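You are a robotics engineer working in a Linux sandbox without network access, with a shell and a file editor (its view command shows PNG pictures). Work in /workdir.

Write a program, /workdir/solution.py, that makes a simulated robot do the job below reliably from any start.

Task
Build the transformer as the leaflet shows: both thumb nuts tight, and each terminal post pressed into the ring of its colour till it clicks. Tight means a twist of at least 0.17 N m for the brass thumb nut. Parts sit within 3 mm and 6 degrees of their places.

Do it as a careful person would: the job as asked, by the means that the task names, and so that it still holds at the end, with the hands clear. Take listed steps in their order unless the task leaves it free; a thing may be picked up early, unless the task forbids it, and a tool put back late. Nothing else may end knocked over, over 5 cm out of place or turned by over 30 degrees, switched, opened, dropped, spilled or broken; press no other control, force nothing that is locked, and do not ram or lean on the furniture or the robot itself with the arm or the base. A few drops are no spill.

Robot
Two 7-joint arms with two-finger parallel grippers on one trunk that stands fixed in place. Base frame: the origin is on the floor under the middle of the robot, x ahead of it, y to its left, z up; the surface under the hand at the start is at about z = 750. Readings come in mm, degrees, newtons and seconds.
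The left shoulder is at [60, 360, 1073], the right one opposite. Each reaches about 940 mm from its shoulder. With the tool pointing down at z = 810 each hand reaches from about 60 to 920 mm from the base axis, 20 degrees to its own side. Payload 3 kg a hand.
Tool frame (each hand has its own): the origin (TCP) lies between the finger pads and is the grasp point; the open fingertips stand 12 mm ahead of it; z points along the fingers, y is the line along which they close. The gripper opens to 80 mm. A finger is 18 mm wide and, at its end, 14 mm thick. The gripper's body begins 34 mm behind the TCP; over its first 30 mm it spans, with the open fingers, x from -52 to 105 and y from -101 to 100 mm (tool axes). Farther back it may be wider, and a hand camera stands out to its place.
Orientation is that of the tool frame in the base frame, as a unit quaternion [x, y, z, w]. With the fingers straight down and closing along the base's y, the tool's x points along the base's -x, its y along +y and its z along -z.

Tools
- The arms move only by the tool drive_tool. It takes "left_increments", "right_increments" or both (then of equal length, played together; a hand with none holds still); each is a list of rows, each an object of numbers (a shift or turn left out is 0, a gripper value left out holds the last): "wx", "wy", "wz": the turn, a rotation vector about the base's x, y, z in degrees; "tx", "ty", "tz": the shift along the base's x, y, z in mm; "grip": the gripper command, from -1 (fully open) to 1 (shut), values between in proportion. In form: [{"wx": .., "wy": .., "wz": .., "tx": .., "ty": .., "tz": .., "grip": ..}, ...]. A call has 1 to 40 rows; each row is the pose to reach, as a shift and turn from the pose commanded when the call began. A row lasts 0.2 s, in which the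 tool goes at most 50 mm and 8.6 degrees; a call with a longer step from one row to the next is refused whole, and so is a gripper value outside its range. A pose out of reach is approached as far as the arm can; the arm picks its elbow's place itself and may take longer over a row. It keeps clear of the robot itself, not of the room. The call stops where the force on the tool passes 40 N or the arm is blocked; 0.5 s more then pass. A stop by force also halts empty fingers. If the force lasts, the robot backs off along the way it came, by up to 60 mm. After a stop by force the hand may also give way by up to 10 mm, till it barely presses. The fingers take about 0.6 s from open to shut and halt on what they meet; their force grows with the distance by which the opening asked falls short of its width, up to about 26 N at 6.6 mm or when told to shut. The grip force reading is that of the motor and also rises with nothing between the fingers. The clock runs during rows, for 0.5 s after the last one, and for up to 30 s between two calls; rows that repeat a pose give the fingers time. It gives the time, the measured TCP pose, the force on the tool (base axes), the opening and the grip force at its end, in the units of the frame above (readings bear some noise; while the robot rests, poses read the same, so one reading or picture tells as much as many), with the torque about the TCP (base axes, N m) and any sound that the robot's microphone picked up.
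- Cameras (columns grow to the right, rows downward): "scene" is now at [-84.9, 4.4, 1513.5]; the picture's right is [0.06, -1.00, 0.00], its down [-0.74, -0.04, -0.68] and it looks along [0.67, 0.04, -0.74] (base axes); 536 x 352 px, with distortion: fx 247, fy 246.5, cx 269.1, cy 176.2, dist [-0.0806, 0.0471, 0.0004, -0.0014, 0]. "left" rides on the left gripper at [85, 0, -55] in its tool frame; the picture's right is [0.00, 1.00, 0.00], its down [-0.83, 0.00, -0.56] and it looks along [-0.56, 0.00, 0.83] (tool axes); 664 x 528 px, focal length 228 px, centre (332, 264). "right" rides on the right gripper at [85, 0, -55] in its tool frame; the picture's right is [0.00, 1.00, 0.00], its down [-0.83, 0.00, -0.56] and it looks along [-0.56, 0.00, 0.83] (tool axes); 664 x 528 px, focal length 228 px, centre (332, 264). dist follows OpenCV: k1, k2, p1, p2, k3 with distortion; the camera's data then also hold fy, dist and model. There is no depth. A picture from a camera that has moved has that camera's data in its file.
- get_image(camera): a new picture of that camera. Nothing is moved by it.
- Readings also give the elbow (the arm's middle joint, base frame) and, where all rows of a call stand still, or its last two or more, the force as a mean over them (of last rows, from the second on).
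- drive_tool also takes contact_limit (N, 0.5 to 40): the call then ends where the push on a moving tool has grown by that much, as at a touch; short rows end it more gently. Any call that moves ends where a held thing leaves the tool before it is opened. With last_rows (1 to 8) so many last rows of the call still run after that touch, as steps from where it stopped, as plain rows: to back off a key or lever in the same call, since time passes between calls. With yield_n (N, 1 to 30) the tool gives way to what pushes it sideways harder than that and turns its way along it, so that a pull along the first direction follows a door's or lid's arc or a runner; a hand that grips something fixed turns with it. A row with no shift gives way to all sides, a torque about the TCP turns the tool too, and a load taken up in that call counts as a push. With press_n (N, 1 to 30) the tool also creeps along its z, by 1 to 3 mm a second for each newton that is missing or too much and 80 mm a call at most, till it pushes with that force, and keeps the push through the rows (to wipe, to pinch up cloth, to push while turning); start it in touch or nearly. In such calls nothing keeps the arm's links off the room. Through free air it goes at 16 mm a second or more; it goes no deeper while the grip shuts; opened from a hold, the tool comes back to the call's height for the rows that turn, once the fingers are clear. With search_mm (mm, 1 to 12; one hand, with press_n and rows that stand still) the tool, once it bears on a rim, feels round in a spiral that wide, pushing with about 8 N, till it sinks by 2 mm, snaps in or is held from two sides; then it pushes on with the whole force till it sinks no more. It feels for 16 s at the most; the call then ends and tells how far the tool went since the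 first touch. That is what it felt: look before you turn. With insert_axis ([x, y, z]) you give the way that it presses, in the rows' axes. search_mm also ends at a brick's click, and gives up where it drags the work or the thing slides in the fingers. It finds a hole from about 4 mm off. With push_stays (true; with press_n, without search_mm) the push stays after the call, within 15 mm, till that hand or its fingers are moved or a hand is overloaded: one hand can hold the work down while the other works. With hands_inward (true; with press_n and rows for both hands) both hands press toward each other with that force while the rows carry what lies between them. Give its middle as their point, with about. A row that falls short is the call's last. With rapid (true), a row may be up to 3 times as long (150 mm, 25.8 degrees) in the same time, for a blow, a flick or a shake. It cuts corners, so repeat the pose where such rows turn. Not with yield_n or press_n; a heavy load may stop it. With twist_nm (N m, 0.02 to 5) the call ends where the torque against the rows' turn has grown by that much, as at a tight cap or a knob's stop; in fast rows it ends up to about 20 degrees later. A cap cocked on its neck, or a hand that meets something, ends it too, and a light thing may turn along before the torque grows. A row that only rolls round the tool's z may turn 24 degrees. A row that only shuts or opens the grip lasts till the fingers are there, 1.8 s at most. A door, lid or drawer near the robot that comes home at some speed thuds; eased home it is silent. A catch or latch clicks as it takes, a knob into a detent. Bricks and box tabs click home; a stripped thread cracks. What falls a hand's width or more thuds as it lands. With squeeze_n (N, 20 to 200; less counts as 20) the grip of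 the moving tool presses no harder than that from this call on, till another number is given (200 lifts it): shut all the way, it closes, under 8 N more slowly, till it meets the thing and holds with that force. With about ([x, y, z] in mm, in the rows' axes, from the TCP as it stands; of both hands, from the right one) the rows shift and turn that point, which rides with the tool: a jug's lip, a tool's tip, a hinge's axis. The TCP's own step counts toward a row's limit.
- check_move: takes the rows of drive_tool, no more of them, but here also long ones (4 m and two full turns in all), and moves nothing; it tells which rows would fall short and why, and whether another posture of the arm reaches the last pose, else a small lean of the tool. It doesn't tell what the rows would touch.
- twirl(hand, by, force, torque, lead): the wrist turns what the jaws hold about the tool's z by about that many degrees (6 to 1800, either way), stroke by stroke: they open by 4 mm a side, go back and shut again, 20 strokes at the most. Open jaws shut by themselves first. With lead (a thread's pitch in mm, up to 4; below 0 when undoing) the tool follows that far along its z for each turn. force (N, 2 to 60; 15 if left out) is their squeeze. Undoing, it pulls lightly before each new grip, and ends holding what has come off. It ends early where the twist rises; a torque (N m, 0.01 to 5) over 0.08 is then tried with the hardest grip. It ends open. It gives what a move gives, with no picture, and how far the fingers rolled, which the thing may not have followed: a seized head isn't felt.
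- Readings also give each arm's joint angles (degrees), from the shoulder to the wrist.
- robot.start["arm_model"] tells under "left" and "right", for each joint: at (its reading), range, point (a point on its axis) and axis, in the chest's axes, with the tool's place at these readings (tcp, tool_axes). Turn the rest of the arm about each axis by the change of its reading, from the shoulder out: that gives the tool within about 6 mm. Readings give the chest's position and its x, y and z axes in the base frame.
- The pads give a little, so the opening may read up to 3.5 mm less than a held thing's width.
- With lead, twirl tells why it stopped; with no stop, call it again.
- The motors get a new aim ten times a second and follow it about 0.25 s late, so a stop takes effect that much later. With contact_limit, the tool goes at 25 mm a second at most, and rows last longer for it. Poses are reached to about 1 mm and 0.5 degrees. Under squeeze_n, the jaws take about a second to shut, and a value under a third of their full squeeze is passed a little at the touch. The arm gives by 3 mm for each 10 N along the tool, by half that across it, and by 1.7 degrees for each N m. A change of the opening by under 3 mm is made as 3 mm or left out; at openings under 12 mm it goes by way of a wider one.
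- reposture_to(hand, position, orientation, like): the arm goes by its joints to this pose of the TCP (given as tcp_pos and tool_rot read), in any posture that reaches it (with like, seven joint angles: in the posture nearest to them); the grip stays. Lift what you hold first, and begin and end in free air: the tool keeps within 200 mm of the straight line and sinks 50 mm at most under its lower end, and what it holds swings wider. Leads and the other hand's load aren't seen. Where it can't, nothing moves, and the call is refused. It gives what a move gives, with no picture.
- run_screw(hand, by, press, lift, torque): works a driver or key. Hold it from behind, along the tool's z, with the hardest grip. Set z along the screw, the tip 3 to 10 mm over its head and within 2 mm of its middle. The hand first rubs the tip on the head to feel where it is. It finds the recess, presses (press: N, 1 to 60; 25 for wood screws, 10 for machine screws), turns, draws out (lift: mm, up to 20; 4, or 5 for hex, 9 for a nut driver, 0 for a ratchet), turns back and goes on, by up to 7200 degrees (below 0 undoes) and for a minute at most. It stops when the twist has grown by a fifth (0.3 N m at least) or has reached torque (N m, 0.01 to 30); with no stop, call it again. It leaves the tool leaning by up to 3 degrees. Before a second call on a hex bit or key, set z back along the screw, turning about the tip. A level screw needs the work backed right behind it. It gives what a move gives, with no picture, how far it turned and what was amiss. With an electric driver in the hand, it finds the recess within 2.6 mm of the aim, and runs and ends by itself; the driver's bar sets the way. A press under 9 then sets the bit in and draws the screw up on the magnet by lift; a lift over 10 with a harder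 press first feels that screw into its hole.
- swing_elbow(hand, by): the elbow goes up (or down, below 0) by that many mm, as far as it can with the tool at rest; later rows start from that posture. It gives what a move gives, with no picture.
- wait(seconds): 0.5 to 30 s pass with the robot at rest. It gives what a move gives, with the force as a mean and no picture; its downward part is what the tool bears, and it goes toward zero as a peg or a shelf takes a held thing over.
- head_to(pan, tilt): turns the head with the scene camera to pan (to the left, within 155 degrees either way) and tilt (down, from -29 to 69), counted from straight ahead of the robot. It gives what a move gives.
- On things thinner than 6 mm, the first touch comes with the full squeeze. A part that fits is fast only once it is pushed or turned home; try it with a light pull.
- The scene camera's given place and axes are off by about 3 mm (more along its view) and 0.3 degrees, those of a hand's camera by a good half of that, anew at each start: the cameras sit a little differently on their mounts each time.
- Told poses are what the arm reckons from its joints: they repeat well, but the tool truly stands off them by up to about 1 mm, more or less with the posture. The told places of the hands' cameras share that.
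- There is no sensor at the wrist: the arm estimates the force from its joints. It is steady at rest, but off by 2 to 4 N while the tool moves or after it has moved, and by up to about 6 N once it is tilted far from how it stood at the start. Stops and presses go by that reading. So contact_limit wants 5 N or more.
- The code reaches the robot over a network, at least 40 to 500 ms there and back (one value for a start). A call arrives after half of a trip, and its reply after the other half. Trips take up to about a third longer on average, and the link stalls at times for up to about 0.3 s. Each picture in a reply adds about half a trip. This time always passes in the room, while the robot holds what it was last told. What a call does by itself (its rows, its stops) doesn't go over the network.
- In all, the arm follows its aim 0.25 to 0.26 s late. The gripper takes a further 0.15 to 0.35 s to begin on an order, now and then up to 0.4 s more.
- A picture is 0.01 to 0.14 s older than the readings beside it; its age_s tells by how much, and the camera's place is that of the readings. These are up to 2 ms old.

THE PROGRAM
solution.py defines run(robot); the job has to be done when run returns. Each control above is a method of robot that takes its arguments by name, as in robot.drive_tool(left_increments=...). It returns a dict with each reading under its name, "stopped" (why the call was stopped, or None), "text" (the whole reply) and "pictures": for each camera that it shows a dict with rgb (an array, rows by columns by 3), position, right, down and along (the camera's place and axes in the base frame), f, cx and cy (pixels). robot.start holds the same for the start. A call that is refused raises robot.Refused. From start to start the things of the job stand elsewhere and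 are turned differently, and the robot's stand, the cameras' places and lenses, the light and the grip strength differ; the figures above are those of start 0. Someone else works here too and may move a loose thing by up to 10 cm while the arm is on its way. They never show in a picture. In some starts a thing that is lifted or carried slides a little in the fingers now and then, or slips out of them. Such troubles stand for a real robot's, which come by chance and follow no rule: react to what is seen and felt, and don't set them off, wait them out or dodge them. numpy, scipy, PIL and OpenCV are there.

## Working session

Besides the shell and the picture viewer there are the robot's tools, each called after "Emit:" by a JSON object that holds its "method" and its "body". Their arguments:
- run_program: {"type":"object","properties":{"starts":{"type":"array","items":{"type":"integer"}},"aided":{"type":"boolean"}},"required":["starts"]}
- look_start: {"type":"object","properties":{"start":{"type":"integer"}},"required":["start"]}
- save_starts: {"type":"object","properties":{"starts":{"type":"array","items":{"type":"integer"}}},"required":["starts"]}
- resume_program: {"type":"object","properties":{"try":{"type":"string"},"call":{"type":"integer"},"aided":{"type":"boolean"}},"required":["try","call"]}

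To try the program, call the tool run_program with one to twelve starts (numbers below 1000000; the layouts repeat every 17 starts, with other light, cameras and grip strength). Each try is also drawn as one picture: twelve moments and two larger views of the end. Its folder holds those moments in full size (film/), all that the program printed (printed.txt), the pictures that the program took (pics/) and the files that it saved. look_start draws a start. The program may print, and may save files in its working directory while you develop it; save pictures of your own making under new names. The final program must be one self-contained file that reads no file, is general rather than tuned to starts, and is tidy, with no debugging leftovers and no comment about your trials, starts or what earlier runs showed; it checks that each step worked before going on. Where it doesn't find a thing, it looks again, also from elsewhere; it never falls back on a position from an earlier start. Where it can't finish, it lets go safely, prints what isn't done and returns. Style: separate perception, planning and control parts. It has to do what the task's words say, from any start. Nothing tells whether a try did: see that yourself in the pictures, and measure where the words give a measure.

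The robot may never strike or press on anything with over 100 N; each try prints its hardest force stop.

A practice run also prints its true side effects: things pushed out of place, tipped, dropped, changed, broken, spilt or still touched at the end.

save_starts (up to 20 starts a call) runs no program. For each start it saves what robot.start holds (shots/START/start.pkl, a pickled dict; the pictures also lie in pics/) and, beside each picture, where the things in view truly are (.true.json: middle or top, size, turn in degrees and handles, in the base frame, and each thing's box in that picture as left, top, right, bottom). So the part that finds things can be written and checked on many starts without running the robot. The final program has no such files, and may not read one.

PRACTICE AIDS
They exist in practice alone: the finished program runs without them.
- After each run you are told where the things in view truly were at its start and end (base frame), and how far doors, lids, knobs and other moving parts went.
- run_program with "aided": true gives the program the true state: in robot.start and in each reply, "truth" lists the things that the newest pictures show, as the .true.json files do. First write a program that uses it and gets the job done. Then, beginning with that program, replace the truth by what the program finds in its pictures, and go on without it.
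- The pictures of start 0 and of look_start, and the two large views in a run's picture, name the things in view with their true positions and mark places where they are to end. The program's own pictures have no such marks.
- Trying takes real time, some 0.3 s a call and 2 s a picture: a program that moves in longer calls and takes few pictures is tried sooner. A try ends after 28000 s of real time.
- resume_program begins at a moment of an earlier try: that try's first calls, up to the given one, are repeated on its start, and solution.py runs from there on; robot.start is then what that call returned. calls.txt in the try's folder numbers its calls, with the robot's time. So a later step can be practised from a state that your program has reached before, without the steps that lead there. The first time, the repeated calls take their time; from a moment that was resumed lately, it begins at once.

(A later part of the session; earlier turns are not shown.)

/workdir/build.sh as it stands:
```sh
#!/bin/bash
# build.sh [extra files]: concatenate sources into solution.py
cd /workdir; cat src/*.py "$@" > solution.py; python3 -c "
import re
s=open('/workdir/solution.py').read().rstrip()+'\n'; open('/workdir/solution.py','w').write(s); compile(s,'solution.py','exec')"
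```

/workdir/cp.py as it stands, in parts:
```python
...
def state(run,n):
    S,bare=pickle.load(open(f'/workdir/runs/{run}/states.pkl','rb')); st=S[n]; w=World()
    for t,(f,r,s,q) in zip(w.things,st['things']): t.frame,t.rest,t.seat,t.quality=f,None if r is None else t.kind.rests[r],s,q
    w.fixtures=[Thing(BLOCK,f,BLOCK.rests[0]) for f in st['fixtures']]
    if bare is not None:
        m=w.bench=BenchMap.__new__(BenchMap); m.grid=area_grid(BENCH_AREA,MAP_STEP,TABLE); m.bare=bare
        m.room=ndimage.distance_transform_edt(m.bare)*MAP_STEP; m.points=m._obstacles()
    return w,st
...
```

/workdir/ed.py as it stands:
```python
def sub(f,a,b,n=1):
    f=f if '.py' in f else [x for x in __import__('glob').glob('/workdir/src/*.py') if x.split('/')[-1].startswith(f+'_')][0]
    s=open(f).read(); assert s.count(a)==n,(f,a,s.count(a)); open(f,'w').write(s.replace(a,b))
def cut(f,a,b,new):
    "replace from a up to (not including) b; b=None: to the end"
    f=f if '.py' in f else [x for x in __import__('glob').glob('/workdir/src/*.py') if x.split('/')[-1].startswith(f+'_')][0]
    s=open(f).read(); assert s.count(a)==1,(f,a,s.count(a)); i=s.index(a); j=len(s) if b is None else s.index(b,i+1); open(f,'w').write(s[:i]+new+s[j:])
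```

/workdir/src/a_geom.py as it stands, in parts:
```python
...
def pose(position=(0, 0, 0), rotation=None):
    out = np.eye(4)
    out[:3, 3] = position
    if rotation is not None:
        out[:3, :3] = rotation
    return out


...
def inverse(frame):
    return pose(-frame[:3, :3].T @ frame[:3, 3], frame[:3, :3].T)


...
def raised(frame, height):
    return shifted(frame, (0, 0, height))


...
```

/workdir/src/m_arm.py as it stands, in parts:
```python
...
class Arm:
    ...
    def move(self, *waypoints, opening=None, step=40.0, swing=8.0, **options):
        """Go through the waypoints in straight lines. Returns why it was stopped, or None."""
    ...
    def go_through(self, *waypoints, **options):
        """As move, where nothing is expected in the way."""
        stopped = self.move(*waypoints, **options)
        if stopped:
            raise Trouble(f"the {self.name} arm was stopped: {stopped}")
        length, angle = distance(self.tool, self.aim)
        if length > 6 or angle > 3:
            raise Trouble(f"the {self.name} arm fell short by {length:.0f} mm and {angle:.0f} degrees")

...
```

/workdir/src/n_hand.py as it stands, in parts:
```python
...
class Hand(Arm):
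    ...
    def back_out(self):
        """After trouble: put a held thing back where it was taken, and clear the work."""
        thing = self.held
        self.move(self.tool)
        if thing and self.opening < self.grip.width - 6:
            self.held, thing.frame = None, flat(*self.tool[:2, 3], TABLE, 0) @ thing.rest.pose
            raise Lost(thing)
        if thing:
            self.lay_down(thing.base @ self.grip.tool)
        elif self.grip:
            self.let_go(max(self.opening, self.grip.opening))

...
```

```bash
cd /workdir && for s in 0 2; do echo "=== $s"; grep -v TRUTH runs/014_start$s/log.txt | sed '/^Traceback/,$d' | awk '/ADVANCE.*yoke/{p=1} p' | cut -c1-260 | head -52; done
```

```text
=== 0
ADVANCE after #194 yoke x0
  #195 t374 r 29r  [ 469.6 -520.2 1070.3] F [1.5 1.3 0.9] op 58.8 
TAKE left yoke [764.6 193.8 750. ] 92.6 yaw0 l0.0 s0.0 r0.0 a0 g7 j[-27.9 -18.4   6.2 138.5   2.1  59.9 -22.9]
  #196 t380 l 23r  [764.9 193.5 818.9] F [-1.5  0.5 -1.1] op 35.9 
  #197 image left
 follow yoke 117 True q0.68 [765.4 194.8 750. ] 92.5 rest0
  #198 t382 l 2r  [765.3 194.1 794.2] F [-0.4 -0.3 -0.5] op 35.9 
  #199 t384 l 6r {'contact_limit': 14.0} [765.4 194.  764.2] F [-2.   0.9 -1.5] op 35.9 
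  #200 t385 l 1r  [765.4 195.7 769.4] F [-0.1  0.4 -2.4] op 35.9 
  #201 t386 l 2r {'contact_limit': 14.0} [765.1 195.4 763.4] F [ 0.2  0.  -0.1] op 35.9 
 settled err [-0.3  0.6 -0.6] off [-0.   0.6 -0.1]
  #202 t387 l 1r  [765.2 195.4 763.7] F [-0.5 -0.5  0.5] op 21.9 
OVER x0 yaw180
  #203 t390 l 11r  [647.8  70.5 930.2] F [-1.2 -1.2 -4. ] op 21.9 
  #204 image left
 hold q0.71 [-0.4 -0.1 13.5] d[ 0.2 -0.1  0.1] [-0.  -0.   0.1]
 core True q0.81 [648.   70.4 749.9] -89.9
  #205 t391 l 1r  [647.9  70.3 920.5] F [-1.7 -0.1 -4.1] op 21.9 
  #206 t393 l 3r {'contact_limit': 14.0} [648.2  70.7 907.8] F [-0.9 -0.2 -5.1] op 21.9 
 settled err [ 0.1 -0.2  0. ] off [0. 0. 0.]
 joints [  2.5  32.2  26.6 101.9 -18.1  50.3 -52.6]
  #207 t395 l 10r {'contact_limit': 14.0} [648.3  71.  892.5] F [-0.7 -0.8 -3.6] op 21.9 
 height 128.7 (seat 95.0 entry 141.0)
 height 128.7 (seat 95.0 entry 141.0)
  #208 t397 l 7r {'contact_limit': 14.0} [648.1  70.9 859.5] F [-0.9  0.3 -4.5] op 21.9 
 height 95.8 (seat 95.0 entry 141.0)
  #209 t399 l 1r  [648.   70.9 859.2] F [-1.5 -0.8  0. ] op 30.9 
  #210 t401 l 4r  [648.2  70.6 914.3] F [-1.  -1.5 -0.7] op 30.9 
  #211 image left
 seen_on q0.00 None
ADVANCE after #211 sleeve x-76.0
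TAKE left sleeve [ 584.3 -147.9  750. ] -0.7 yaw15 l0.0 s0.0 r0.0 a0 g7 j[  2.5  31.5  26.7 101.8 -17.6  51.  -52.9]
  #212 t405 l 12r  [ 584.4 -148.4  820.5] F [-0.5 -0.1 -1.7] op 33.8 
  #213 image left
 follow sleeve 42 True q0.72 [ 585.8 -147.2  750. ] -1.0 rest0
  #214 t407 l 2r  [ 585.7 -147.1  795.1] F [-0.5  0.4 -0.1] op 33.8 
  #215 t408 l 6r {'contact_limit': 14.0} [ 585.6 -147.7  765.2] F [-0.8 -0.5 -0.5] op 33.8 
 settled err [-0.2 -0.5  0.2] off [0. 0. 0.]
  #216 t410 l 1r  [ 585.6 -147.5  765.1] F [-0.8 -0.3 -0.6] op 18.9 
OVER x-76.0 yaw210
  #217 t415 l 21r  [648.4 146.  930.5] F [-0.8  0.6 -1.3] op 18.9 
  #218 image left
 hold q0.83 [-0.5  0.1 15.7] d[-0.8  0.1  0.5] [-0.  -2.6 -0. ]
 core True q0.52 [647.1  72.3 750.4] -90.8
  #219 t417 l 2r  [648.  144.2 910.8] F [ 0.   0.1 -0.1] op 18.9 
  #220 t418 l 3r {'contact_limit': 14.0} [648.9 145.1 901.2] F [-1.1  1.5  0.4] op 18.4 
  #221 t419 l 1r  [647.4 142.5 905.1] F [-0.6  1.1  0.9] op 18.0 
  #222 t420 l 2r {'contact_limit': 14.0} [649.1 144.6 901.9] F [2.2 2.8 4.1] op 18.0 
  #223 t421 l 1r  [647.9 143.9 904.2] F [1.5 1.7 0. ] op 18.0 
  #224 t422 l 2r {'contact_limit': 14.0} [648.6 143.5 903.3] F [0.1 2.6 8.2] op 18.0 
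  #225 t423 l 1r  [648.1 144.  903.3] F [4.3 2.  1.8] op 18.0 
  #226 t424 l 2r {'contact_limit': 14.0} [648.2 145.3 897.9] F [3.7 3.5 3.8] op 18.0 
=== 2
ADVANCE after #197 yoke x0
TAKE left yoke [752.1  29.9 750. ] 91.7 yaw180 l-30 s0 r6 a78 g7 j[ 35.2  36.4  -2.5  92.2   1.9  51.6 114.2]
  #198 t350 l 10r  [749.9 108.5 825.3] F [ 0.2  1.  -1. ] op 37.8 
  #199 image left
 follow yoke 117 True q0.82 [752.7  31.2 750. ] 91.2 rest0
  #200 t352 l 2r  [751.1 110.  800.5] F [0.1 0.4 0. ] op 37.8 
  #201 t354 l 6r {'contact_limit': 14.0} [750.9 110.  769.9] F [ 0.2  0.5 -0.2] op 37.8 
  #202 t355 l 1r  [750.8 111.2 775.4] F [ 0.1 -0.4 -0.7] op 37.8 
  #203 t356 l 2r {'contact_limit': 14.0} [750.6 111.2 770. ] F [-0.5 -0.5  0.1] op 37.8 
 settled err [-0.1  0.3  0.3] off [-0.1  0.6 -0.1]
  #204 t357 l 1r  [750.8 111.1 770.6] F [0.6 0.9 2. ] op 21.8 
  #205 t360 l 15r  [745.9 212.7 770.6] F [-0.1 -2.6  1.3] op 21.8 
  #206 t361 l 1r  [746.4 213.7 769.7] F [ 0.1  0.6 -0.7] op 38.0 
  #207 t363 l 4r  [746.2 214.1 824.4] F [ 0.1  1.3 -2.1] op 38.0 
ADVANCE after #207 yoke x0
TAKE left yoke [749.  134.9 750. ] 91.7 yaw0 l0.0 s0.0 r0.0 a0 g7 j[-3.5 43.6 13.4 96.7 35.1 36.  67.6]
  #208 t368 l 22r  [748.6 140.6 870.1] F [ 0.3  0.2 -1.1] op 34.8 
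  #209 t370 l 5r  [749.  133.7 820.1] F [ 0.4 -0.9  0.6] op 34.8 
  #210 image left
 follow yoke 117 True q0.81 [749.9 132.6 750. ] 91.0 rest0
  #211 t371 l 2r  [750.3 131.3 793.8] F [0.8 0.  0.7] op 34.8 
  #212 t373 l 6r {'contact_limit': 14.0} [750.4 132.  764.5] F [ 0.9  0.6 -0.8] op 34.8 
 settled err [ 0.5 -0.6  0.5] off [0. 0. 0.]
  #213 t375 l 1r  [750.2 131.9 764. ] F [ 0.1  0.8 -0.4] op 21.8 
OVER x0 yaw180
  #214 t378 l 15r  [645.9  16.  930.9] F [-0.1 -0.3 -5.2] op 21.8 
  #215 image left
 hold q0.77 [ 0.5  0.1 12.9] d[-0.1  0.1 -1.6] [ 0.   0.  -0.1]
 core True q0.90 [646.4  16.7 750.3] -97.2
  #216 t380 l 1r  [646.4  15.8 919.9] F [-0.7 -0.9 -3.8] op 21.8 
  #217 t381 l 3r {'contact_limit': 14.0} [646.3  15.5 907. ] F [ 0.1  0.2 -4.4] op 21.8 
  #218 t382 l 1r  [646.5  15.8 912.8] F [-0.1  0.4 -5.4] op 21.8 
  #219 t383 l 2r {'contact_limit': 14.0} [646.6  15.7 907.2] F [ 0.9  0.2 -5.1] op 21.8 
  #220 t384 l 1r  [646.1  16.3 913.1] F [ 1.   0.6 -4.5] op 21.8 
  #221 t384 l 2r {'contact_limit': 14.0} [646.4  16.3 907.8] F [ 0.4 -0.2 -4.1] op 21.8 
 settled err [0.1 0.  0.6] off [-0.2  0.9  0.1]
 joints [  3.5  37.7  32.   95.3 -23.8  53.8 -53. ]
  #222 t387 l 10r {'contact_limit': 14.0} [646.1  16.6 892.7] F [-0.7  1.  -3.8] op 21.8 
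 height 128.6 (seat 95.0 entry 141.0)
 height 128.6 (seat 95.0 entry 141.0)
  #223 t389 l 7r {'contact_limit': 14.0} [646.2  16.7 859.1] F [ 0.4  1.3 -3.9] op 21.8 
 height 95.2 (seat 95.0 entry 141.0)
  #224 t390 l 1r  [646.3  16.3 859.2] F [1.  1.2 0.1] op 30.9 
  #225 t392 l 4r  [645.9  16.6 913.6] F [-0.4 -0.5 -0.4] op 30.9 
  #226 image left
 seen_on q0.00 None
ADVANCE after #226 sleeve x-76.0
  #227 t398 l 25r  [ 469.7  519.4 1070.5] F [ 0.4 -1.5 -0.2] op 30.9 
TAKE right sleeve [604.6 178.3 750. ] 0.3 yaw165 l0.0 s0.0 r0.0 a0 g7 j[  5.5 -20.3 -25.3 138.4  -9.6  60.3 -13.6]
  #228 t406 r 32r  [604.2 177.7 820.2] F [-0.2 -0.9  1.2] op 34.1 
  #229 image right
 follow sleeve 42 True q0.84 [603.7 178.4 750. ] -0.2 rest0
```

```bash
cd /workdir && python3 cp.py 014_start0 235 247 && cp v.png v2.png && python3 cp.py 014_start9 216 211; ls runs/014_start0 runs/014_start0/film
```

```text
runs/014_start0:
calls.txt
film
film.png
log.txt
pics
printed.txt
solution.py
states.pkl

runs/014_start0/film:
00_0s.png
01_23s.png
02_56s.png
03_76s.png
04_101s.png
05_135s.png
06_169s.png
07_216s.png
08_269s.png
09_321s.png
10_401s.png
11_476s.png
```

```bash
cd /workdir && python3 -c "
from cp import *
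for n in (197,211,218,235,247):
    w,st=state('014_start0',n); print(n, np.linalg.svd(w.core.frame[:3,:3])[1].tolist())
"
```

```text
197 [0.999881065750212, 0.9998601447553072, 0.999822472987579]
211 [0.9976240003085615, 0.9972066086887165, 0.9964554413878163]
218 [0.9976240003085615, 0.9972066086887165, 0.9964554413878163]
235 [0.9535372900944982, 0.9455903918448223, 0.9314459559918876]
247 [0.9535372900944982, 0.9455903918448223, 0.9314459559918876]
```

```bash
cd /workdir && python3 - <<'E'
from ed import *
sub('a','''    return pose(-frame[:3, :3].T @ frame[:3, 3], frame[:3, :3].T)''','''    return np.linalg.inv(frame)''')
sub('n','''        self.move(self.tool)
        if thing and self.opening''','''        self.move(self.tool)
        if thing:
            self.move(raised(self.aim, 50), step=10)
        if thing and self.opening''')
sub('m','length > 6 or angle > 3','length > 10 or angle > 4')
E
./build.sh dev.py
```

```text
(no output)
```

Emit:
{"method": "run_program", "body": {"starts": [0,2,5,9], "aided": true}}

```text
start 0: the program ran to its end; ended at 1346 s after 408 calls; force stops 0; side effects: none; picture: runs/015_start0/film.png
truly, at the start (base frame, mm): transformer core middle [648.0, 70.0, 820.0], turned -90.0 degrees; green spacer middle [519.0, 54.0, 755.0], turned 163.0 degrees; green spacer middle [604.0, 451.0, 755.0], turned 80.0 degrees; bare copper coil middle [440.0, 293.0, 762.0], turned -12.0 degrees; bare copper coil middle [561.0, 286.0, 762.0], turned -32.0 degrees; green spacer middle [703.0, 446.0, 755.0], turned 32.0 degrees; green spacer middle [552.0, 155.0, 755.0], turned 72.0 degrees; taped coil middle [468.0, 374.0, 760.0], turned -138.0 degrees; taped coil middle [465.0, 172.0, 760.0], turned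 -140.0 degrees; core yoke middle [765.0, 194.0, 758.0], turned 93.0 degrees; porcelain sleeve middle [585.0, -148.0, 757.0], turned 4.0 degrees; porcelain sleeve middle [531.0, -223.0, 757.0], turned -112.0 degrees; terminal board middle [708.0, -162.0, 766.0], turned -91.0 degrees; brass thumb nut middle [425.0, -211.0, 757.0], turned -24.0 degrees; brass thumb nut middle [782.0, -71.0, 757.0], turned -67.0 degrees; green terminal post middle [737.0, 36.0, 757.0], turned -92.0 degrees
truly, at the end (base frame, mm): transformer core middle [647.0, 71.0, 820.0], turned -90.0 degrees; green spacer middle [648.0, 105.0, 817.0], turned 90.0 degrees; green spacer middle [648.0, 35.0, 817.0], turned -90.0 degrees; bare copper coil middle [648.0, 35.0, 800.0], turned 90.0 degrees; bare copper coil middle [648.0, 105.0, 800.0], turned -180.0 degrees; green spacer middle [647.0, 105.0, 783.0], turned -90.0 degrees; green spacer middle [648.0, 35.0, 783.0], turned -180.0 degrees; taped coil middle [648.0, 36.0, 832.0], turned 90.0 degrees; taped coil middle [647.0, 105.0, 832.0], turned 90.0 degrees; core yoke middle [647.0, 70.0, 853.0], turned 90.0 degrees; porcelain sleeve middle [648.0, -6.0, 868.0], turned 9.0 degrees; terminal board middle [647.0, 71.0, 879.0], turned -90.0 degrees; brass thumb nut middle [647.0, 147.0, 890.0], turned 60.0 degrees; brass thumb nut middle [647.0, -5.0, 890.0], turned 102.0 degrees; green terminal post middle [737.0, 36.0, 757.0], turned -92.0 degrees; black terminal post middle [647.0, 115.0, 889.0], turned 61.0 degrees
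  ~~~~~~~~~~~~^^^^^^^^^
  File "solution.py", line 1785, in recover
    self.find_again(trouble.thing)
    ~~~~~~~~~~~~~~~^^^^^^^^^^^^^^^
  File "solution.py", line 1738, in find_again
    raise Trouble(f"the {thing.kind.name} is not to be seen")
<run_path>.Trouble: the black post is not to be seen

start 2: the program ran to its end; ended at 1175 s after 366 calls; force stops 0; side effects: none; picture: runs/015_start2/film.png
truly, at the start (base frame, mm): transformer core middle [645.0, 17.0, 820.0], turned -97.0 degrees; green spacer middle [523.0, 65.0, 755.0], turned -45.0 degrees; green spacer middle [464.0, 261.0, 755.0], turned -53.0 degrees; bare copper coil middle [640.0, 342.0, 762.0], turned 124.0 degrees; bare copper coil middle [882.0, 284.0, 762.0], turned 31.0 degrees; green spacer middle [671.0, 426.0, 755.0], turned 68.0 degrees; green spacer middle [704.0, 191.0, 755.0], turned -73.0 degrees; taped coil middle [532.0, 367.0, 760.0], turned 128.0 degrees; taped coil middle [529.0, 161.0, 760.0], turned 56.0 degrees; core yoke middle [752.0, 31.0, 758.0], turned -89.0 degrees; porcelain sleeve middle [604.0, 179.0, 757.0], turned 94.0 degrees; porcelain sleeve middle [465.0, -43.0, 757.0], turned -96.0 degrees; terminal board middle [728.0, -230.0, 766.0], turned -90.0 degrees; brass thumb nut middle [794.0, -350.0, 757.0], turned 99.0 degrees; brass thumb nut middle [484.0, -237.0, 757.0], turned -104.0 degrees; green terminal post middle [743.0, -94.0, 757.0], turned -170.0 degrees
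truly, at the end (base frame, mm): transformer core middle [645.0, 17.0, 820.0], turned -97.0 degrees; green spacer middle [641.0, -18.0, 783.0], turned -7.0 degrees; green spacer middle [641.0, -18.0, 817.0], turned -7.0 degrees; bare copper coil middle [650.0, 52.0, 800.0], turned -7.0 degrees; bare copper coil middle [641.0, -18.0, 800.0], turned 83.0 degrees; green spacer middle [650.0, 51.0, 817.0], turned -97.0 degrees; green spacer middle [650.0, 51.0, 783.0], turned 173.0 degrees; taped coil middle [642.0, -17.0, 832.0], turned -7.0 degrees; taped coil middle [650.0, 51.0, 832.0], turned -97.0 degrees; core yoke middle [646.0, 16.0, 853.0], turned -97.0 degrees; porcelain sleeve middle [637.0, -59.0, 868.0], turned -118.0 degrees; terminal board middle [646.0, 16.0, 879.0], turned -97.0 degrees; brass thumb nut middle [655.0, 92.0, 890.0], turned -169.0 degrees; brass thumb nut middle [636.0, -59.0, 890.0], turned -9.0 degrees; green terminal post middle [743.0, -94.0, 757.0], turned -170.0 degrees; black terminal post middle [651.0, 60.0, 888.0], turned 85.0 degrees
f.aim, LOOK_HEIGHT), step=15)
    ~~~~~~~~~~~~~~~^^^^^^^^^^^^^^^^^^^^^^^^^^^^^^^^^^^^^^^^
  File "solution.py", line 1430, in go_through
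    raise Trouble(f"the {self.name} arm fell short by {length:.0f} mm and {angle:.0f} degrees")
<run_path>.Trouble: the left arm fell short by 14 mm and 0 degrees

start 5: the program ran to its end; ended at 501 s after 269 calls; force stops 0; side effects: none; picture: runs/015_start5/film.png
truly, at the start (base frame, mm): transformer core middle [693.0, -35.0, 820.0], turned 95.0 degrees; green spacer middle [569.0, 68.0, 755.0], turned 23.0 degrees; green spacer middle [606.0, 299.0, 755.0], turned -148.0 degrees; bare copper coil middle [716.0, 115.0, 762.0], turned -95.0 degrees; bare copper coil middle [684.0, 282.0, 762.0], turned -92.0 degrees; green spacer middle [639.0, 202.0, 755.0], turned 39.0 degrees; green spacer middle [780.0, 250.0, 755.0], turned 50.0 degrees; taped coil middle [800.0, 353.0, 760.0], turned -51.0 degrees; taped coil middle [793.0, -3.0, 760.0], turned 91.0 degrees; core yoke middle [485.0, -16.0, 758.0], turned 90.0 degrees; porcelain sleeve middle [630.0, -271.0, 757.0], turned 133.0 degrees; porcelain sleeve middle [806.0, -137.0, 757.0], turned -60.0 degrees; terminal board middle [789.0, -261.0, 766.0], turned -93.0 degrees; brass thumb nut middle [753.0, -430.0, 757.0], turned -77.0 degrees; brass thumb nut middle [544.0, -295.0, 757.0], turned -115.0 degrees; green terminal post middle [607.0, -359.0, 757.0], turned 82.0 degrees
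truly, at the end (base frame, mm): transformer core middle [693.0, -35.0, 820.0], turned 95.0 degrees; green spacer middle [696.0, -70.0, 817.0], turned -85.0 degrees; bare copper coil middle [689.0, 1.0, 800.0], turned -85.0 degrees; bare copper coil middle [696.0, -70.0, 800.0], turned 6.0 degrees; green spacer middle [690.0, 0.0, 817.0], turned -85.0 degrees; green spacer middle [690.0, 0.0, 783.0], turned 95.0 degrees; taped coil middle [690.0, 0.0, 832.0], turned -175.0 degrees; taped coil middle [696.0, -70.0, 832.0], turned -85.0 degrees; core yoke middle [692.0, -35.0, 853.0], turned 95.0 degrees; porcelain sleeve middle [687.0, 41.0, 868.0], turned -151.0 degrees; porcelain sleeve middle [700.0, -111.0, 868.0], turned -180.0 degrees; terminal board middle [743.0, -218.0, 754.0], turned -90.0 degrees; brass thumb nut middle [753.0, -430.0, 757.0], turned -77.0 degrees; brass thumb nut middle [544.0, -295.0, 757.0], turned -115.0 degrees; green terminal post middle [607.0, -359.0, 757.0], turned 82.0 degrees; black terminal post middle [852.0, -309.0, 757.0], turned 157.0 degrees
 _dump(b); _adv(b, seat)
                                                                                            ~~~~^^^^^^^^^
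  File "solution.py", line 1745, in advance
    raise Trouble(f"there is no way to get at the {seat.kind.name}")
<run_path>.Trouble: there is no way to get at the board

start 9: the program ran to its end; ended at 1299 s after 380 calls; force stops 0; side effects: none; picture: runs/015_start9/film.png
truly, at the start (base frame, mm): transformer core middle [646.0, -30.0, 820.0], turned -89.0 degrees; green spacer middle [451.0, -42.0, 755.0], turned 37.0 degrees; green spacer middle [460.0, 145.0, 755.0], turned 104.0 degrees; bare copper coil middle [645.0, 175.0, 762.0], turned 80.0 degrees; bare copper coil middle [626.0, 319.0, 762.0], turned 63.0 degrees; green spacer middle [548.0, -25.0, 755.0], turned 179.0 degrees; green spacer middle [710.0, 275.0, 755.0], turned -1.0 degrees; taped coil middle [793.0, 278.0, 760.0], turned -179.0 degrees; taped coil middle [745.0, 114.0, 760.0], turned 169.0 degrees; core yoke middle [784.0, -29.0, 758.0], turned -89.0 degrees; porcelain sleeve middle [575.0, -185.0, 757.0], turned 59.0 degrees; porcelain sleeve middle [459.0, -304.0, 757.0], turned 174.0 degrees; terminal board middle [721.0, -286.0, 766.0], turned -90.0 degrees; brass thumb nut middle [845.0, -279.0, 757.0], turned -19.0 degrees; brass thumb nut middle [797.0, -206.0, 757.0], turned 44.0 degrees; green terminal post middle [550.0, -299.0, 757.0], turned 142.0 degrees
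truly, at the end (base frame, mm): transformer core middle [647.0, -30.0, 820.0], turned -89.0 degrees; green spacer middle [648.0, -65.0, 817.0], turned 90.0 degrees; green spacer middle [647.0, -64.0, 783.0], turned 1.0 degrees; bare copper coil middle [646.0, 4.0, 800.0], turned 0.0 degrees; bare copper coil middle [648.0, -65.0, 800.0], turned -89.0 degrees; green spacer middle [646.0, 4.0, 817.0], turned 91.0 degrees; green spacer middle [646.0, 5.0, 783.0], turned -89.0 degrees; taped coil middle [647.0, 4.0, 832.0], turned 91.0 degrees; taped coil middle [647.0, -66.0, 832.0], turned -179.0 degrees; core yoke middle [647.0, -31.0, 853.0], turned -89.0 degrees; porcelain sleeve middle [648.0, -107.0, 868.0], turned -158.0 degrees; terminal board middle [647.0, -29.0, 879.0], turned -89.0 degrees; brass thumb nut middle [647.0, -106.0, 890.0], turned 59.0 degrees; brass thumb nut middle [646.0, 46.0, 890.0], turned 86.0 degrees; green terminal post middle [550.0, -299.0, 757.0], turned 142.0 degrees; black terminal post middle [646.0, 15.0, 888.0], turned -82.0 degrees
f.aim, LOOK_HEIGHT), step=15)
    ~~~~~~~~~~~~~~~^^^^^^^^^^^^^^^^^^^^^^^^^^^^^^^^^^^^^^^^
  File "solution.py", line 1430, in go_through
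    raise Trouble(f"the {self.name} arm fell short by {length:.0f} mm and {angle:.0f} degrees")
<run_path>.Trouble: the left arm fell short by 15 mm and 1 degrees
```

```bash
cd /workdir; for s in 0; do echo "=== $s"; ./lg 015_start$s 250 | sed '/^Traceback/,$d' | awk '/ADVANCE.*sleeve/{p=1} p' | grep -v TRUTH | sed 's/; the commanded pose.*//' ; done; grep TRUTH runs/015_start0/log.txt | tail -1 | cut -c1-1500
```

```text
=== 0
ADVANCE after #217 sleeve x-76.0
TAKE left sleeve [ 584.9 -147.8  750. ] -0.6 yaw15 l0.0 s0.0 r0.0 a0 g7 j[ 16.7  29.1  10.7 102.3  -6.7  49.1 -59.5]
 follow sleeve 42 True q0.71 [ 586.  -147.1  750. ] -0.7 rest0
 settled err [ 0.4 -0.7  0.1] off [0. 0. 0.]
OVER x-76.0 yaw210
 hold q0.85 [-1.   0.1 15.7] d[-0.8  0.1  0.6] [-0.  -2.2 -0. ]
 core True q0.77 [647.1  70.1 749.2] -90.4
 settled err [ 0.   0.2 -0.1] off [-0.1  0.9 -0. ]
 joints [ 17.1  25.1   3.3 108.3  -3.1  48.6 -23.1]
 height 130.5 (seat 111.0 entry 141.0)
 height 130.5 (seat 111.0 entry 141.0)
 height 111.5 (seat 111.0 entry 141.0)
 seen_on q0.72 -0.1
ADVANCE after #235 sleeve x76.0
TAKE left sleeve [ 531.6 -223.1  750. ] 0.3 yaw15 l0.0 s0.0 r0.0 a0 g7 j[ 16.8  23.2   3.6 108.   -3.   50.9 -23.1]
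 follow sleeve 42 True q0.77 [ 533. -222.  750.] 0.1 rest0
 settled err [-0.   0.1 -0.2] off [-0.1  0.8 -0.4]
OVER x76.0 yaw210
 hold q0.84 [ 0.3  0.  14.6] d[ 0.3  0.  -0.2] [ 0.   2.1 -0. ]
 core True q0.87 [648.2  70.5 749.1] -90.1
 settled err [-0.3  0.1 -0.1] off [-0.3  0.9 -0.1]
 joints [ 27.1  34.3   5.5  94.5  -3.6  49.4 -11.1]
 height 130.1 (seat 111.0 entry 141.0)
 height 130.1 (seat 111.0 entry 141.0)
 height 111.8 (seat 111.0 entry 141.0)
 seen_on q0.72 -1.3
ADVANCE after #255 board x0
TAKE right board [ 707.9 -162.3  750. ] -90.7 yaw0 l0.0 s0.0 r0.0 a-10 g2 j[-15.3 -18.6  -5.7 138.7  -2.2  59.7 -19.6]
 follow board 121 True q0.65 [ 708.4 -162.2  750. ] -90.6 rest0
 settled err [-0.2  0.3 -0.2] off [ 0.2  0.7 -0. ]
OVER x0 yaw0
 hold q0.61 [ 9.6 -0.  11.4] d[-0.7 -0.   0.6] [ 0. -0.  0.]
 core True q0.64 [645.8  68.3 750. ] -89.9
 settled err [-0.  -0.7  0.4] off [ 0.3  0.5 -0.1]
 joints [ 24.8  43.9  16.1  79.4 -13.1  58.7 -46.7]
  #274 t507 r 10r {'contact_limit': 14.0} [646.5  78.1 902.1] F [2.1 0.9 1.7] op 47.6 STOP stopped in row 10 (right hand): the force on the tool changed by as much as was asked
  #275 t510 r 8r {'contact_limit': 14.0} [646.2  78.4 902.1] F [1.9 0.8 1. ] op 47.6 STOP stopped in row 8 (right hand): the force on the tool changed by as much as was asked
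 height 140.7 (seat 125.0 entry 141.0)
  #276 t514 r 2r {'press_n': 8, 'search_mm': 4} [647.5  80.3 885.9] F [0.7 0.9 1.5] op 47.6 STOP stopped in row 2 (right hand): it sank and bears again, or is held from two sides
 height 124.5 (seat 125.0 entry 141.0)
 height 124.5 (seat 125.0 entry 141.0)
 height 124.5 (seat 125.0 entry 141.0)
 seen_on q0.57 1.2
ADVANCE after #279 nut x-76.0
TAKE left nut [ 425.7 -211.6  750. ] 0.6 yaw15 l0.0 s0.0 r0.0 a0 g7 j[ -1.9 -19.3 -18.3 138.4  -6.7  60.4 -15.9]
 follow nut 43 True q0.89 [ 427.2 -210.3  750. ] 0.7 rest0
 settled err [0.4 0.2 0.4] off [0.5 1.1 0.1]
OVER x-76.0 yaw210
 hold q0.88 [-1.1  0.2 15.7] d[-0.6  0.2  0.3] [-0.  -2.3  0. ]
 core True q0.80 [647.2  71.6 749.1] -89.6
 settled err [-0.2  0.7 -0.2] off [-0.1  1.1  0. ]
 joints [ 24.   25.   -4.3 108.6   1.5  48.7 -25.7]
 height 139.6 (seat 133.0 entry 141.0)
['stopped', 'text', 'time', 'chest position', 'chest axes', 'head pan, tilt', 'fingers rolled', 'strokes', 'truth', 'pictures']
  #301 t627 l twirl {'by': 1800.0, 'force': 15, 'torque': 0.07, 'lead': 1.0} [647.9 146.7 902.9] F [-0.6 -1.8 -1.2] op 37.1  fingers rolled: 800.0 strokes: 9
  #302 t687 l twirl {'by': 1072.0, 'force': 15, 'torque': 0.07, 'lead': 1.0} [647.9 146.4 903.4] F [-0.6  0.2 -1.4] op 37.7  fingers rolled: 660.0 strokes: 8
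  #303 t754 l twirl {'by': 412.0, 'force': 15, 'torque': 0.07, 'lead': 1.0} [648.  146.3 903.6] F [-1.1  0.  -1. ] op 37.7  fingers rolled: 412.0 strokes: 9
 seen_on q0.91 0.8
ADVANCE after #306 nut x76.0
TAKE right nut [781.4 -70.8 750. ] -0.9 yaw150 l0.0 s0.0 r0.0 a0 g7 j[-11.  -18.6  -9.8 138.5  -3.4  59.9 -18.7]
 follow nut 43 True q0.80 [781.2 -70.7 750. ] -1.0 rest0
 settled err [ 0.2  0.3 -0.6] off [0. 0. 0.]
OVER x76.0 yaw165
  #313 t775 r 15r  [729.1 -65.4 855. ] F [1.5 0.5 0.5] op 0.0 STOP stopped in row 7 (right hand): the held thing left the tool
TROUBLE the right arm was stopped: stopped in row 7 (right hand): the held thing left the tool
TROUBLE the nut is not where it was
 follow nut 200 True q0.92 [764.8 -68.6 750. ] 0.0 rest0
ADVANCE after #318 nut x76.0
TAKE right nut [764.8 -68.6 750. ] 0.0 yaw330 l0.0 s0.0 r0.0 a0 g7 j[18.3 32.1  8.2 89.8 -4.9 58.6 27.9]
 follow nut 43 True q0.93 [766.6 -69.1 750. ] -0.2 rest0
 settled err [-0.  -0.2  0.1] off [0. 0. 0.]
OVER x76.0 yaw345
  #324 t794 r 19r  [716.3 -64.9 852.8] F [0.2 0.2 0.2] op 0.0 STOP stopped in row 8 (right hand): the held thing left the tool
TROUBLE the right arm was stopped: stopped in row 8 (right hand): the held thing left the tool
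TROUBLE the nut is not where it was
 follow nut 200 True q0.87 [735.7 -65.1 750. ] 0.5 rest0
ADVANCE after #328 nut x76.0
TAKE right nut [735.7 -65.1 750. ] 0.5 yaw345 l0.0 s0.0 r0.0 a0 g7 j[19.6 29.5  7.2 93.7 -4.1 56.7 27.9]
 follow nut 43 True q0.91 [737.8 -65.4 750. ] 0.9 rest0
 settled err [-0.3  0.4  0.5] off [0. 0. 0.]
OVER x76.0 yaw330
 hold q0.83 [ 0.3 -0.  14.7] d[-0.2 -0.  -0.8] [-0.  0.  0.]
 core True q0.85 [647.7  69.7 749.7] -90.2
 settled err [-0.1 -0.  -0.2] off [ 0.5 -0.3 -0.3]
 joints [ 17.5  35.1  16.1  94.  -11.6  52.6  -6.9]
 height 139.6 (seat 133.0 entry 141.0)
['stopped', 'text', 'time', 'chest position', 'chest axes', 'head pan, tilt', 'fingers rolled', 'strokes', 'truth', 'pictures']
  #341 t892 r twirl {'by': 1800.0, 'force': 15, 'torque': 0.07, 'lead': 1.0} [647.9  -5.9 902.9] F [1.  0.1 0.8] op 37.7  fingers rolled: 499.0 strokes: 10
  #342 t963 r twirl {'by': 1373.0, 'force': 15, 'torque': 0.07, 'lead': 1.0} [648.2  -5.8 901.2] F [1.6 0.7 0.1] op 37.7  fingers rolled: 900.0 strokes: 9
  #343 t1011 r twirl {'by': 473.0, 'force': 15, 'torque': 0.07, 'lead': 1.0} [647.3  -5.4 900.1] F [1.4 0.  0.6] op 37.7  fingers rolled: 473.0 strokes: 6
 seen_on q0.65 2.1
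TIGHTEN right 76.0 (315, 0.07)
 core True q0.80 [648.1  69.9 749.5] -89.6
 settled err [ 0.   0.5 -0.2] off [ 0.3  0.4 -0.1]
  #352 t1058 r twirl {'by': 900.0, 'force': 15, 'torque': 0.07, 'lead': 1.0} [648.4  -5.8 897.4] F [0.8 0.7 1.2] op 38.4 STOP the twist at the wrist rose to the torque asked for fingers rolled: 288.0 strokes: 5
TIGHTEN right -76.0 (330, 0.24)
 core True q0.84 [648.   70.3 749.4] -89.6
 settled err [-0.3 -0.3  0. ] off [0. 0. 0.]
  #359 t1105 r twirl {'by': 900.0, 'force': 15, 'torque': 0.24, 'lead': 1.0} [647.9 145.9 897.1] F [1.2 0.9 0.2] op 37.7 STOP the twist at the wrist rose to the torque asked for fingers rolled: 304.0 strokes: 5
TIGHTEN right 76.0 (315, 0.24)
 core True q0.90 [648.   70.1 749.4] -90.0
 settled err [-0.3 -0.2 -0.4] off [0. 0. 0.]
  #366 t1128 r twirl {'by': 900.0, 'force': 15, 'torque': 0.24, 'lead': 1.0} [647.6  -5.8 897.7] F [1.8 0.8 0.2] op 37.9 STOP the twist at the wrist rose to the torque asked for fingers rolled: 2.0 strokes: 2
TIGHTEN right -76.0 (330, 0.24)
 core True q0.83 [648.3  70.7 748.8] -89.6
 settled err [ 0.3  0.3 -0.4] off [0. 0. 0.]
  #373 t1220 r twirl {'by': 900.0, 'force': 15, 'torque': 0.24, 'lead': 1.0} [647.3 146.6 897.1] F [ 0.8 -0.2  0.1] op 37.9  fingers rolled: 856.0 strokes: 10
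  #374 t1261 r twirl {'by': 900.0, 'force': 15, 'torque': 0.24, 'lead': 1.0} [647.1 146.5 897.4] F [1.8 0.  0.6] op 37.7 STOP the twist at the wrist rose to the torque asked for fingers rolled: 332.0 strokes: 5
 core True q0.89 [647.3  70.7 747.8] -89.4
 rings ['black', 'red', 'yellow', 'green', 'blue']
ADVANCE after #379 black post x-44.0
TAKE right black post [ 811.3 -158.6  750. ] 86.3 yaw0 l-15 s0 r0 a0 g7 j[ -7.4 -18.8 -13.2 138.4  -4.7  60.3 -17.6]
 follow black post 50 True q0.67 [ 812.4 -159.5  750. ] 86.8 rest0
 settled err [ 0.1 -0.3  0.2] off [0. 0. 0.]
DOWN [515. -50. 750.] -150.0
 hold q0.76 [-10.8   0.    6.6] d[-0.1  0.   0.8] [-0.  0.  0.]
 settled err [ 0.1 -0.3 -0.2] off [0. 0. 0.]
 follow black post 80 True q0.67 [517.3 -52.6 750. ] -151.8 rest0
ADVANCE after #391 black post x-44.0
TAKE left black post [517.3 -52.6 750. ] -151.8 yaw180 l-50.0 s0.0 r0.0 a0.0 g7.0 j[-22.2 -18.4   0.8 138.6   0.2  59.8 -21.4]
 follow black post 50 True q0.78 [517.8 -52.4 750. ] -150.8 rest0
 settled err [-0.2 -0.4  0.2] off [0. 0. 0.]
OVER x-44.0 yaw0
 hold q0.41 [ 1.6 -0.2 15.8] d[ 0.1 -0.2 -0. ] [ 0.1 -0.  -0. ]
 core True q0.92 [647.1  69.9 748.3] -89.9
 settled err [-0.4  0.1 -0.2] off [0. 0. 0.]
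 joints [-35.   38.9  54.2 117.   17.5  30.6 -94.6]
 height 12.3 (seat 8.0 entry 18.0)
PRESS
 core True q0.89 [646.9  70.9 748.4] -89.7
 seen_on q0.47 None
TROUBLE the black post is not where it was
 follow black post 200 False q0.47 [646.7 107.7 891.4] -88.9 rest0
TROUBLE the black post is not to be seen
   TRUTH [{'name': 'brass thumb nut', 'centre': [647.0, 147.0, 890.0], 'size': [25.0, 25.0, 14.0], 'yaw': 60.0, 'tilt': 0, 'foot_top_z': [883.0, 897.0]}, {'name': 'brass thumb nut', 'centre': [647.0, -5.0, 890.0], 'size': [25.0, 25.0, 14.0], 'yaw': 102.0, 'tilt': 0, 'foot_top_z': [883.0, 897.0]}, {'name': 'black terminal post', 'centre': [647.0, 115.0, 889.0], 'size': [15.0, 15.0, 30.0], 'yaw': 61.0, 'tilt': 0, 'foot_top_z': [874.0, 904.0]}]
```

```bash
cd /workdir && for s in 2 9; do echo "=== $s"; ./lg 015_start$s 250 | sed '/^Traceback/,$d' | awk '/ADVANCE.*nut/{p=1} p' | grep -v -E "TRUTH|settled|joints|^\['" | sed 's/; the commanded pose.*//' | sed "s/'force': 15, //;s/, 'lead': 1.0//" ; done; echo == 5;  ./lg 015_start5 250 | sed '/^Traceback/,$d' | awk '/ADVANCE.*board/{p=1} p' | grep -v -E "TRUTH" | sed 's/; the commanded pose.*//'
```

```text
=== 2
ADVANCE after #254 nut x-76.0
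TAKE right nut [ 792.9 -350.8  750. ] -1.7 yaw105 l0.0 s0.0 r0.0 a0 g7 j[ 10.6  36.5  27.3  89.8 -18.9  58.2 -38.6]
 follow nut 43 True q0.83 [ 793.8 -349.9  750. ] -1.5 rest0
OVER x-76.0 yaw225
 hold q0.80 [ 0.3 -0.  13.9] d[ 0.  -0.  -0.8] [ 0. -0.  0.]
 core True q0.82 [646.5  15.9 749.7] -97.3
 height 140.6 (seat 133.0 entry 141.0)
  #267 t507 r 2r {'press_n': 8, 'search_mm': 3} [656.   91.6 904.3] F [0.4 1.9 0.4] op 23.7 STOP stopped in row 2 (right hand): it sank and bears again, or is held from two sides
  #268 t568 r twirl {'by': 1800.0, 'torque': 0.07} [655.1  90.8 902.7] F [-1.   0.3 -0.5] op 37.8  fingers rolled: 841.0 strokes: 8
  #269 t628 r twirl {'by': 1031.0, 'torque': 0.07} [654.8  91.3 899.7] F [0.1 1.3 1. ] op 37.8  fingers rolled: 721.0 strokes: 7
  #270 t674 r twirl {'by': 310.0, 'torque': 0.07} [654.4  91.7 898.9] F [-1.   0.   0.3] op 37.8  fingers rolled: 310.0 strokes: 7
 seen_on q0.46 None
ADVANCE after #273 nut x76.0
TAKE left nut [ 482.8 -238.   750. ] 0.6 yaw15 l0.0 s0.0 r0.0 a0 g7 j[-34.2 -18.8  12.1 138.4   4.4  60.3 -24.9]
  #276 t691 l swing_elbow {'by': 200} [ 482.5 -238.3  820.1] F [ 0.4 -1.  -2.1] op 39.0 
 follow nut 43 True q0.88 [ 485.5 -237.2  750. ] 0.4 rest0
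OVER x76.0 yaw210
 hold q0.85 [-0.1  0.1 14.6] d[ 0.   0.1 -0.5] [-0. -0.  0.]
 core True q0.80 [646.4  16.4 748.1] -97.1
 height 142.6 (seat 133.0 entry 141.0)
  #292 t718 l 2r {'press_n': 8, 'search_mm': 3} [638.4 -60.5 903. ] F [ 1.9 -0.2 -1.1] op 23.7 STOP stopped in row 2 (left hand): it sank and bears again, or is held from two sides
  #293 t778 l twirl {'by': 1800.0, 'torque': 0.07} [637.  -58.6 900.8] F [0.1 0.2 0. ] op 38.0  fingers rolled: 731.0 strokes: 8
  #294 t853 l twirl {'by': 1141.0, 'torque': 0.07} [636.6 -59.4 898.5] F [-0.2  0.6 -1.2] op 38.0  fingers rolled: 600.0 strokes: 9
  #295 t901 l twirl {'by': 541.0, 'torque': 0.07} [636.8 -58.9 897.9] F [-1.   0.2 -0.8] op 37.8  fingers rolled: 541.0 strokes: 6
 seen_on q0.86 1.4
TIGHTEN left 76.0 (225, 0.07)
 core True q0.77 [646.5  16.1 748.8] -96.9
  #302 t960 l twirl {'by': 900.0, 'torque': 0.07} [636.9 -58.9 896.1] F [-0.9 -0.2 -1.4] op 38.0 STOP the twist at the wrist rose to the torque asked for fingers rolled: 311.0 strokes: 8
TIGHTEN left -76.0 (240, 0.24)
 core True q0.88 [647.2  15.1 748.3] -97.1
  #309 t1007 l twirl {'by': 900.0, 'torque': 0.24} [654.8  91.8 896.6] F [-0.9  0.8 -0.2] op 38.9 STOP the twist at the wrist rose to the torque asked for fingers rolled: 384.0 strokes: 5
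TIGHTEN left 76.0 (225, 0.24)
 core True q0.91 [647.4  16.1 747.6] -96.8
  #316 t1044 l twirl {'by': 900.0, 'torque': 0.24} [636.3 -58.7 897.2] F [ 0.5 -0.3 -0.9] op 38.6 STOP the twist at the wrist rose to the torque asked for fingers rolled: 302.0 strokes: 4
TIGHTEN left -76.0 (240, 0.24)
 core True q0.82 [646.6  15.3 748.3] -97.0
  #323 t1095 l twirl {'by': 900.0, 'torque': 0.24} [654.7  92.1 898.3] F [ 0.9  0.5 -1.9] op 37.7 STOP the twist at the wrist rose to the torque asked for fingers rolled: 265.0 strokes: 5
 core True q0.78 [647.   16.4 748.2] -97.1
 rings ['black', 'red', 'yellow', 'green', 'blue']
ADVANCE after #327 black post x-44.0
TAKE right black post [ 790.6 -151.7  750. ] -136.6 yaw0 l0 s-15 r0 a0 g7 j[  0.6 -19.8 -20.7 138.5  -7.6  60.  -14.9]
 follow black post 50 True q0.76 [ 790.7 -151.9  750. ] -136.3 rest0
DOWN [515.  75. 750.] -150.0
 hold q0.80 [-8.4 -0.1  5. ] d[ 0.8 -0.1 -1.6] [0.  9.2 0. ]
 follow black post 80 True q0.70 [517.1  75.4 750. ] -146.3 rest0
ADVANCE after #339 black post x-44.0
TAKE left black post [517.1  75.4 750. ] -146.3 yaw180 l-50.0 s0.0 r0.0 a0.0 g7.0 j[ -5.9 -19.  -14.6 138.6  -5.2  59.9 -17. ]
 follow black post 50 True q0.91 [517.3  75.7 750. ] -149.9 rest0
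OVER x-44.0 yaw0
 hold q0.79 [ 1.1  0.3 15. ] d[-0.2  0.3 -0.3] [-0.1 -0.  -0. ]
 core True q0.90 [646.   15.  748.7] -97.2
 height 12.6 (seat 8.0 entry 18.0)
PRESS
 core True q0.88 [646.   16.1 748.9] -97.0
 seen_on q0.51 1.6
  #358 t1170 l 10r {'press_n': 26.0} [651.7  59.2 915.4] F [-6.   5.7 26.3] op 0.0  heard: snap
   SHORT [13.2, 28.3, 15.6, 99.1, -8.7, 54.2, -64.7] every row is in reach
TROUBLE the left arm fell short by 14 mm and 0 degrees
   SHORT [13.3, 29.6, 15.5, 99.2, -8.8, 53.2, -64.6] every row is in reach
   SHORT [13.2, 29.6, 15.5, 99.2, -8.9, 53.2, -64.6] every row is in reach
   SHORT [12.7, 25.7, 16.4, 96.8, -7.5, 59.5, -65.4] every row is in reach
TROUBLE the left arm fell short by 14 mm and 0 degrees
=== 9
ADVANCE after #275 nut x-76.0
TAKE right nut [ 798.7 -204.8  750. ] 0.3 yaw165 l0.0 s0.0 r0.0 a0 g7 j[  9.5  31.6  23.4  96.5 -14.9  55.2 -52.2]
 follow nut 43 True q0.83 [ 797.6 -205.3  750. ] 0.0 rest0
OVER x-76.0 yaw165
 hold q0.92 [-0.6 -0.1 13.5] d[-0.5 -0.1 -0.4] [-0.  -2.7  0. ]
 core True q0.78 [647.9 -29.1 749.5] -89.2
 height 140.3 (seat 133.0 entry 141.0)
  #286 t661 r twirl {'by': 1800.0, 'torque': 0.07} [645.8  46.8 900.6] F [-1.4 -2.9 -1.5] op 37.9  fingers rolled: 489.0 strokes: 9
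  #287 t724 r twirl {'by': 1383.0, 'torque': 0.07} [646.3  46.5 897.6] F [-1.4 -1.1 -2. ] op 37.9  fingers rolled: 788.0 strokes: 6
  #288 t798 r twirl {'by': 595.0, 'torque': 0.07} [645.9  46.3 896.7] F [-1.6 -2.8  0. ] op 37.9 STOP the twist at the wrist rose to the torque asked for fingers rolled: 533.0 strokes: 8
 seen_on q0.84 1.8
ADVANCE after #291 nut x76.0
TAKE right nut [ 846.  -278.6  750. ] -1.2 yaw105 l0.0 s0.0 r0.0 a0 g7 j[  11.4   40.7   31.1   82.4  -22.    64.2 -101.2]
 follow nut 43 True q0.86 [ 845.3 -278.9  750. ] -0.9 rest0
OVER x76.0 yaw210
 hold q0.91 [-0.8 -0.1 14.8] d[-0.4 -0.1 -0.2] [ 0.  -2.4  0. ]
 core True q0.93 [647.3 -29.8 750.9] -89.4
 height 138.0 (seat 133.0 entry 141.0)
  #303 t898 r twirl {'by': 1800.0, 'torque': 0.07} [ 647.9 -105.3  902.3] F [-0.7 -0.1 -1.7] op 37.9  fingers rolled: 765.0 strokes: 9
  #304 t972 r twirl {'by': 1107.0, 'torque': 0.07} [ 647.6 -105.6  900.2] F [-1.7 -2.1 -1.9] op 37.9  fingers rolled: 830.0 strokes: 10
  #305 t1001 r twirl {'by': 277.0, 'torque': 0.07} [ 647.7 -105.1  899. ] F [ 0.3 -1.  -1.2] op 37.9  fingers rolled: 277.0 strokes: 3
 seen_on q0.73 -0.1
TIGHTEN right 76.0 (315, 0.07)
 core True q0.87 [647.1 -29.4 750.5] -89.1
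  #318 t1046 r twirl {'by': 900.0, 'torque': 0.07} [ 647.9 -105.8  898. ] F [-0.9 -2.5 -1. ] op 38.4 STOP the twist at the wrist rose to the torque asked for fingers rolled: 298.0 strokes: 4
TIGHTEN right -76.0 (330, 0.24)
 core True q0.77 [648.  -28.8 749.5] -89.4
  #325 t1092 r twirl {'by': 900.0, 'torque': 0.24} [646.1  46.8 896.8] F [-0.4 -3.7 -1.9] op 37.9 STOP the twist at the wrist rose to the torque asked for fingers rolled: 324.0 strokes: 5
TIGHTEN right 76.0 (315, 0.24)
 core True q0.90 [647.3 -29.6 750.8] -89.5
  #332 t1117 r twirl {'by': 900.0, 'torque': 0.24} [ 647.6 -105.8  899.4] F [-0.1 -3.  -0.2] op 38.9 STOP the twist at the wrist rose to the torque asked for fingers rolled: 27.0 strokes: 2
TIGHTEN right -76.0 (330, 0.24)
 core True q0.80 [647.8 -28.6 749.1] -89.2
  #339 t1186 r twirl {'by': 900.0, 'torque': 0.24} [646.6  45.6 898.4] F [ 0.4 -1.5 -1.5] op 38.9  fingers rolled: 439.0 strokes: 8
  #340 t1207 r twirl {'by': 900.0, 'torque': 0.24} [646.6  45.5 898. ] F [ 1.  -2.1 -2.1] op 37.9 STOP the twist at the wrist rose to the torque asked for fingers rolled: 2.0 strokes: 2
 core True q0.83 [646.9 -29.1 747.3] -89.1
 rings ['black', 'red', 'yellow', 'green', 'blue']
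ADVANCE after #345 black post x-44.0
TAKE left black post [730.7  22.7 750. ] 98.8 yaw180 l-42 s-28 r0 a0 g7 j[41.8 27.9 -7.4 96.5  3.8 55.9 32.9]
 follow black post 50 True q0.77 [729.8  21.5 750. ] 99.0 rest0
DOWN [490. -25. 750.] -150.0
  #352 t1248 l 8r  [487.2  -1.  809.8] F [ 0.4 -0.6 -0.1] op 0.0 STOP stopped in row 5 (left hand): the held thing left the tool
TROUBLE the left arm was stopped: stopped in row 5 (left hand): the held thing left the tool
TROUBLE the black post is not where it was
 follow black post 200 True q0.74 [448.7 -43.3 750. ] 55.1 rest0
ADVANCE after #356 black post x-44.0
TAKE left black post [448.7 -43.3 750. ] 55.1 yaw180 l-50.0 s0.0 r0.0 a0.0 g7.0 j[ 43.5   5.2  -0.4 129.7   0.1  45.2  43.2]
 follow black post 50 True q0.79 [449.6 -44.4 750. ] 54.8 rest0
OVER x-44.0 yaw0
 hold q0.64 [ 1.   0.1 15.5] d[0.2 0.1 0.1] [ 0.  0. -0.]
 core True q0.91 [646.2 -30.9 747.4] -89.2
 height 13.1 (seat 8.0 entry 18.0)
PRESS
 core True q0.87 [646.2 -28.6 748.2] -89.1
 seen_on q0.55 -0.5
  #372 t1292 l 10r {'press_n': 26.0} [645.7  14.9 914.6] F [-5.1  3.8 25.9] op 0.0  heard: snap
   SHORT [12.8, 32.2, 20.9, 94.2, -12.8, 56.7, -51.2] every row is in reach
TROUBLE the left arm fell short by 14 mm and 1 degrees
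   SHORT [13.2, 33.6, 20.5, 93.9, -13.4, 56.3, -50.9] every row is in reach
   SHORT [13.2, 33.6, 20.5, 93.9, -13.4, 56.3, -50.9] every row is in reach
   SHORT [12.7, 29.8, 21.5, 91.5, -11.8, 62.3, -51.9] every row is in reach
TROUBLE the left arm fell short by 15 mm and 1 degrees
== 5
ADVANCE after #247 board x0
TAKE right board [ 789.7 -261.1  750. ] -93.3 yaw0 l0.0 s0.0 r0.0 a0 g7 j[10.5 33.  12.7 93.3 -8.2 54.7 -9.1]
 follow board 121 True q0.78 [ 789.3 -260.5  750. ] -93.4 rest0
 settled err [-0.6 -0.3 -0.1] off [0. 0. 0.]
OVER x0 yaw0
  #253 t472 r 12r  [ 743.  -194.7  913.9] F [0.9 0.3 0.9] op 0.0 STOP stopped in row 7 (right hand): the held thing left the tool
TROUBLE the right arm was stopped: stopped in row 7 (right hand): the held thing left the tool
TROUBLE the board is not where it was
 follow board 200 True q0.90 [ 743.  -218.6  750. ] -89.6 rest1
ADVANCE after #257 board x0
TROUBLE there is no way to get at the board
ADVANCE after #260 board x0
TROUBLE there is no way to get at the board
ADVANCE after #263 board x0
TROUBLE there is no way to get at the board
ADVANCE after #266 board x0
TROUBLE there is no way to get at the board
ADVANCE after #269 board x0
TROUBLE there is no way to get at the board
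```

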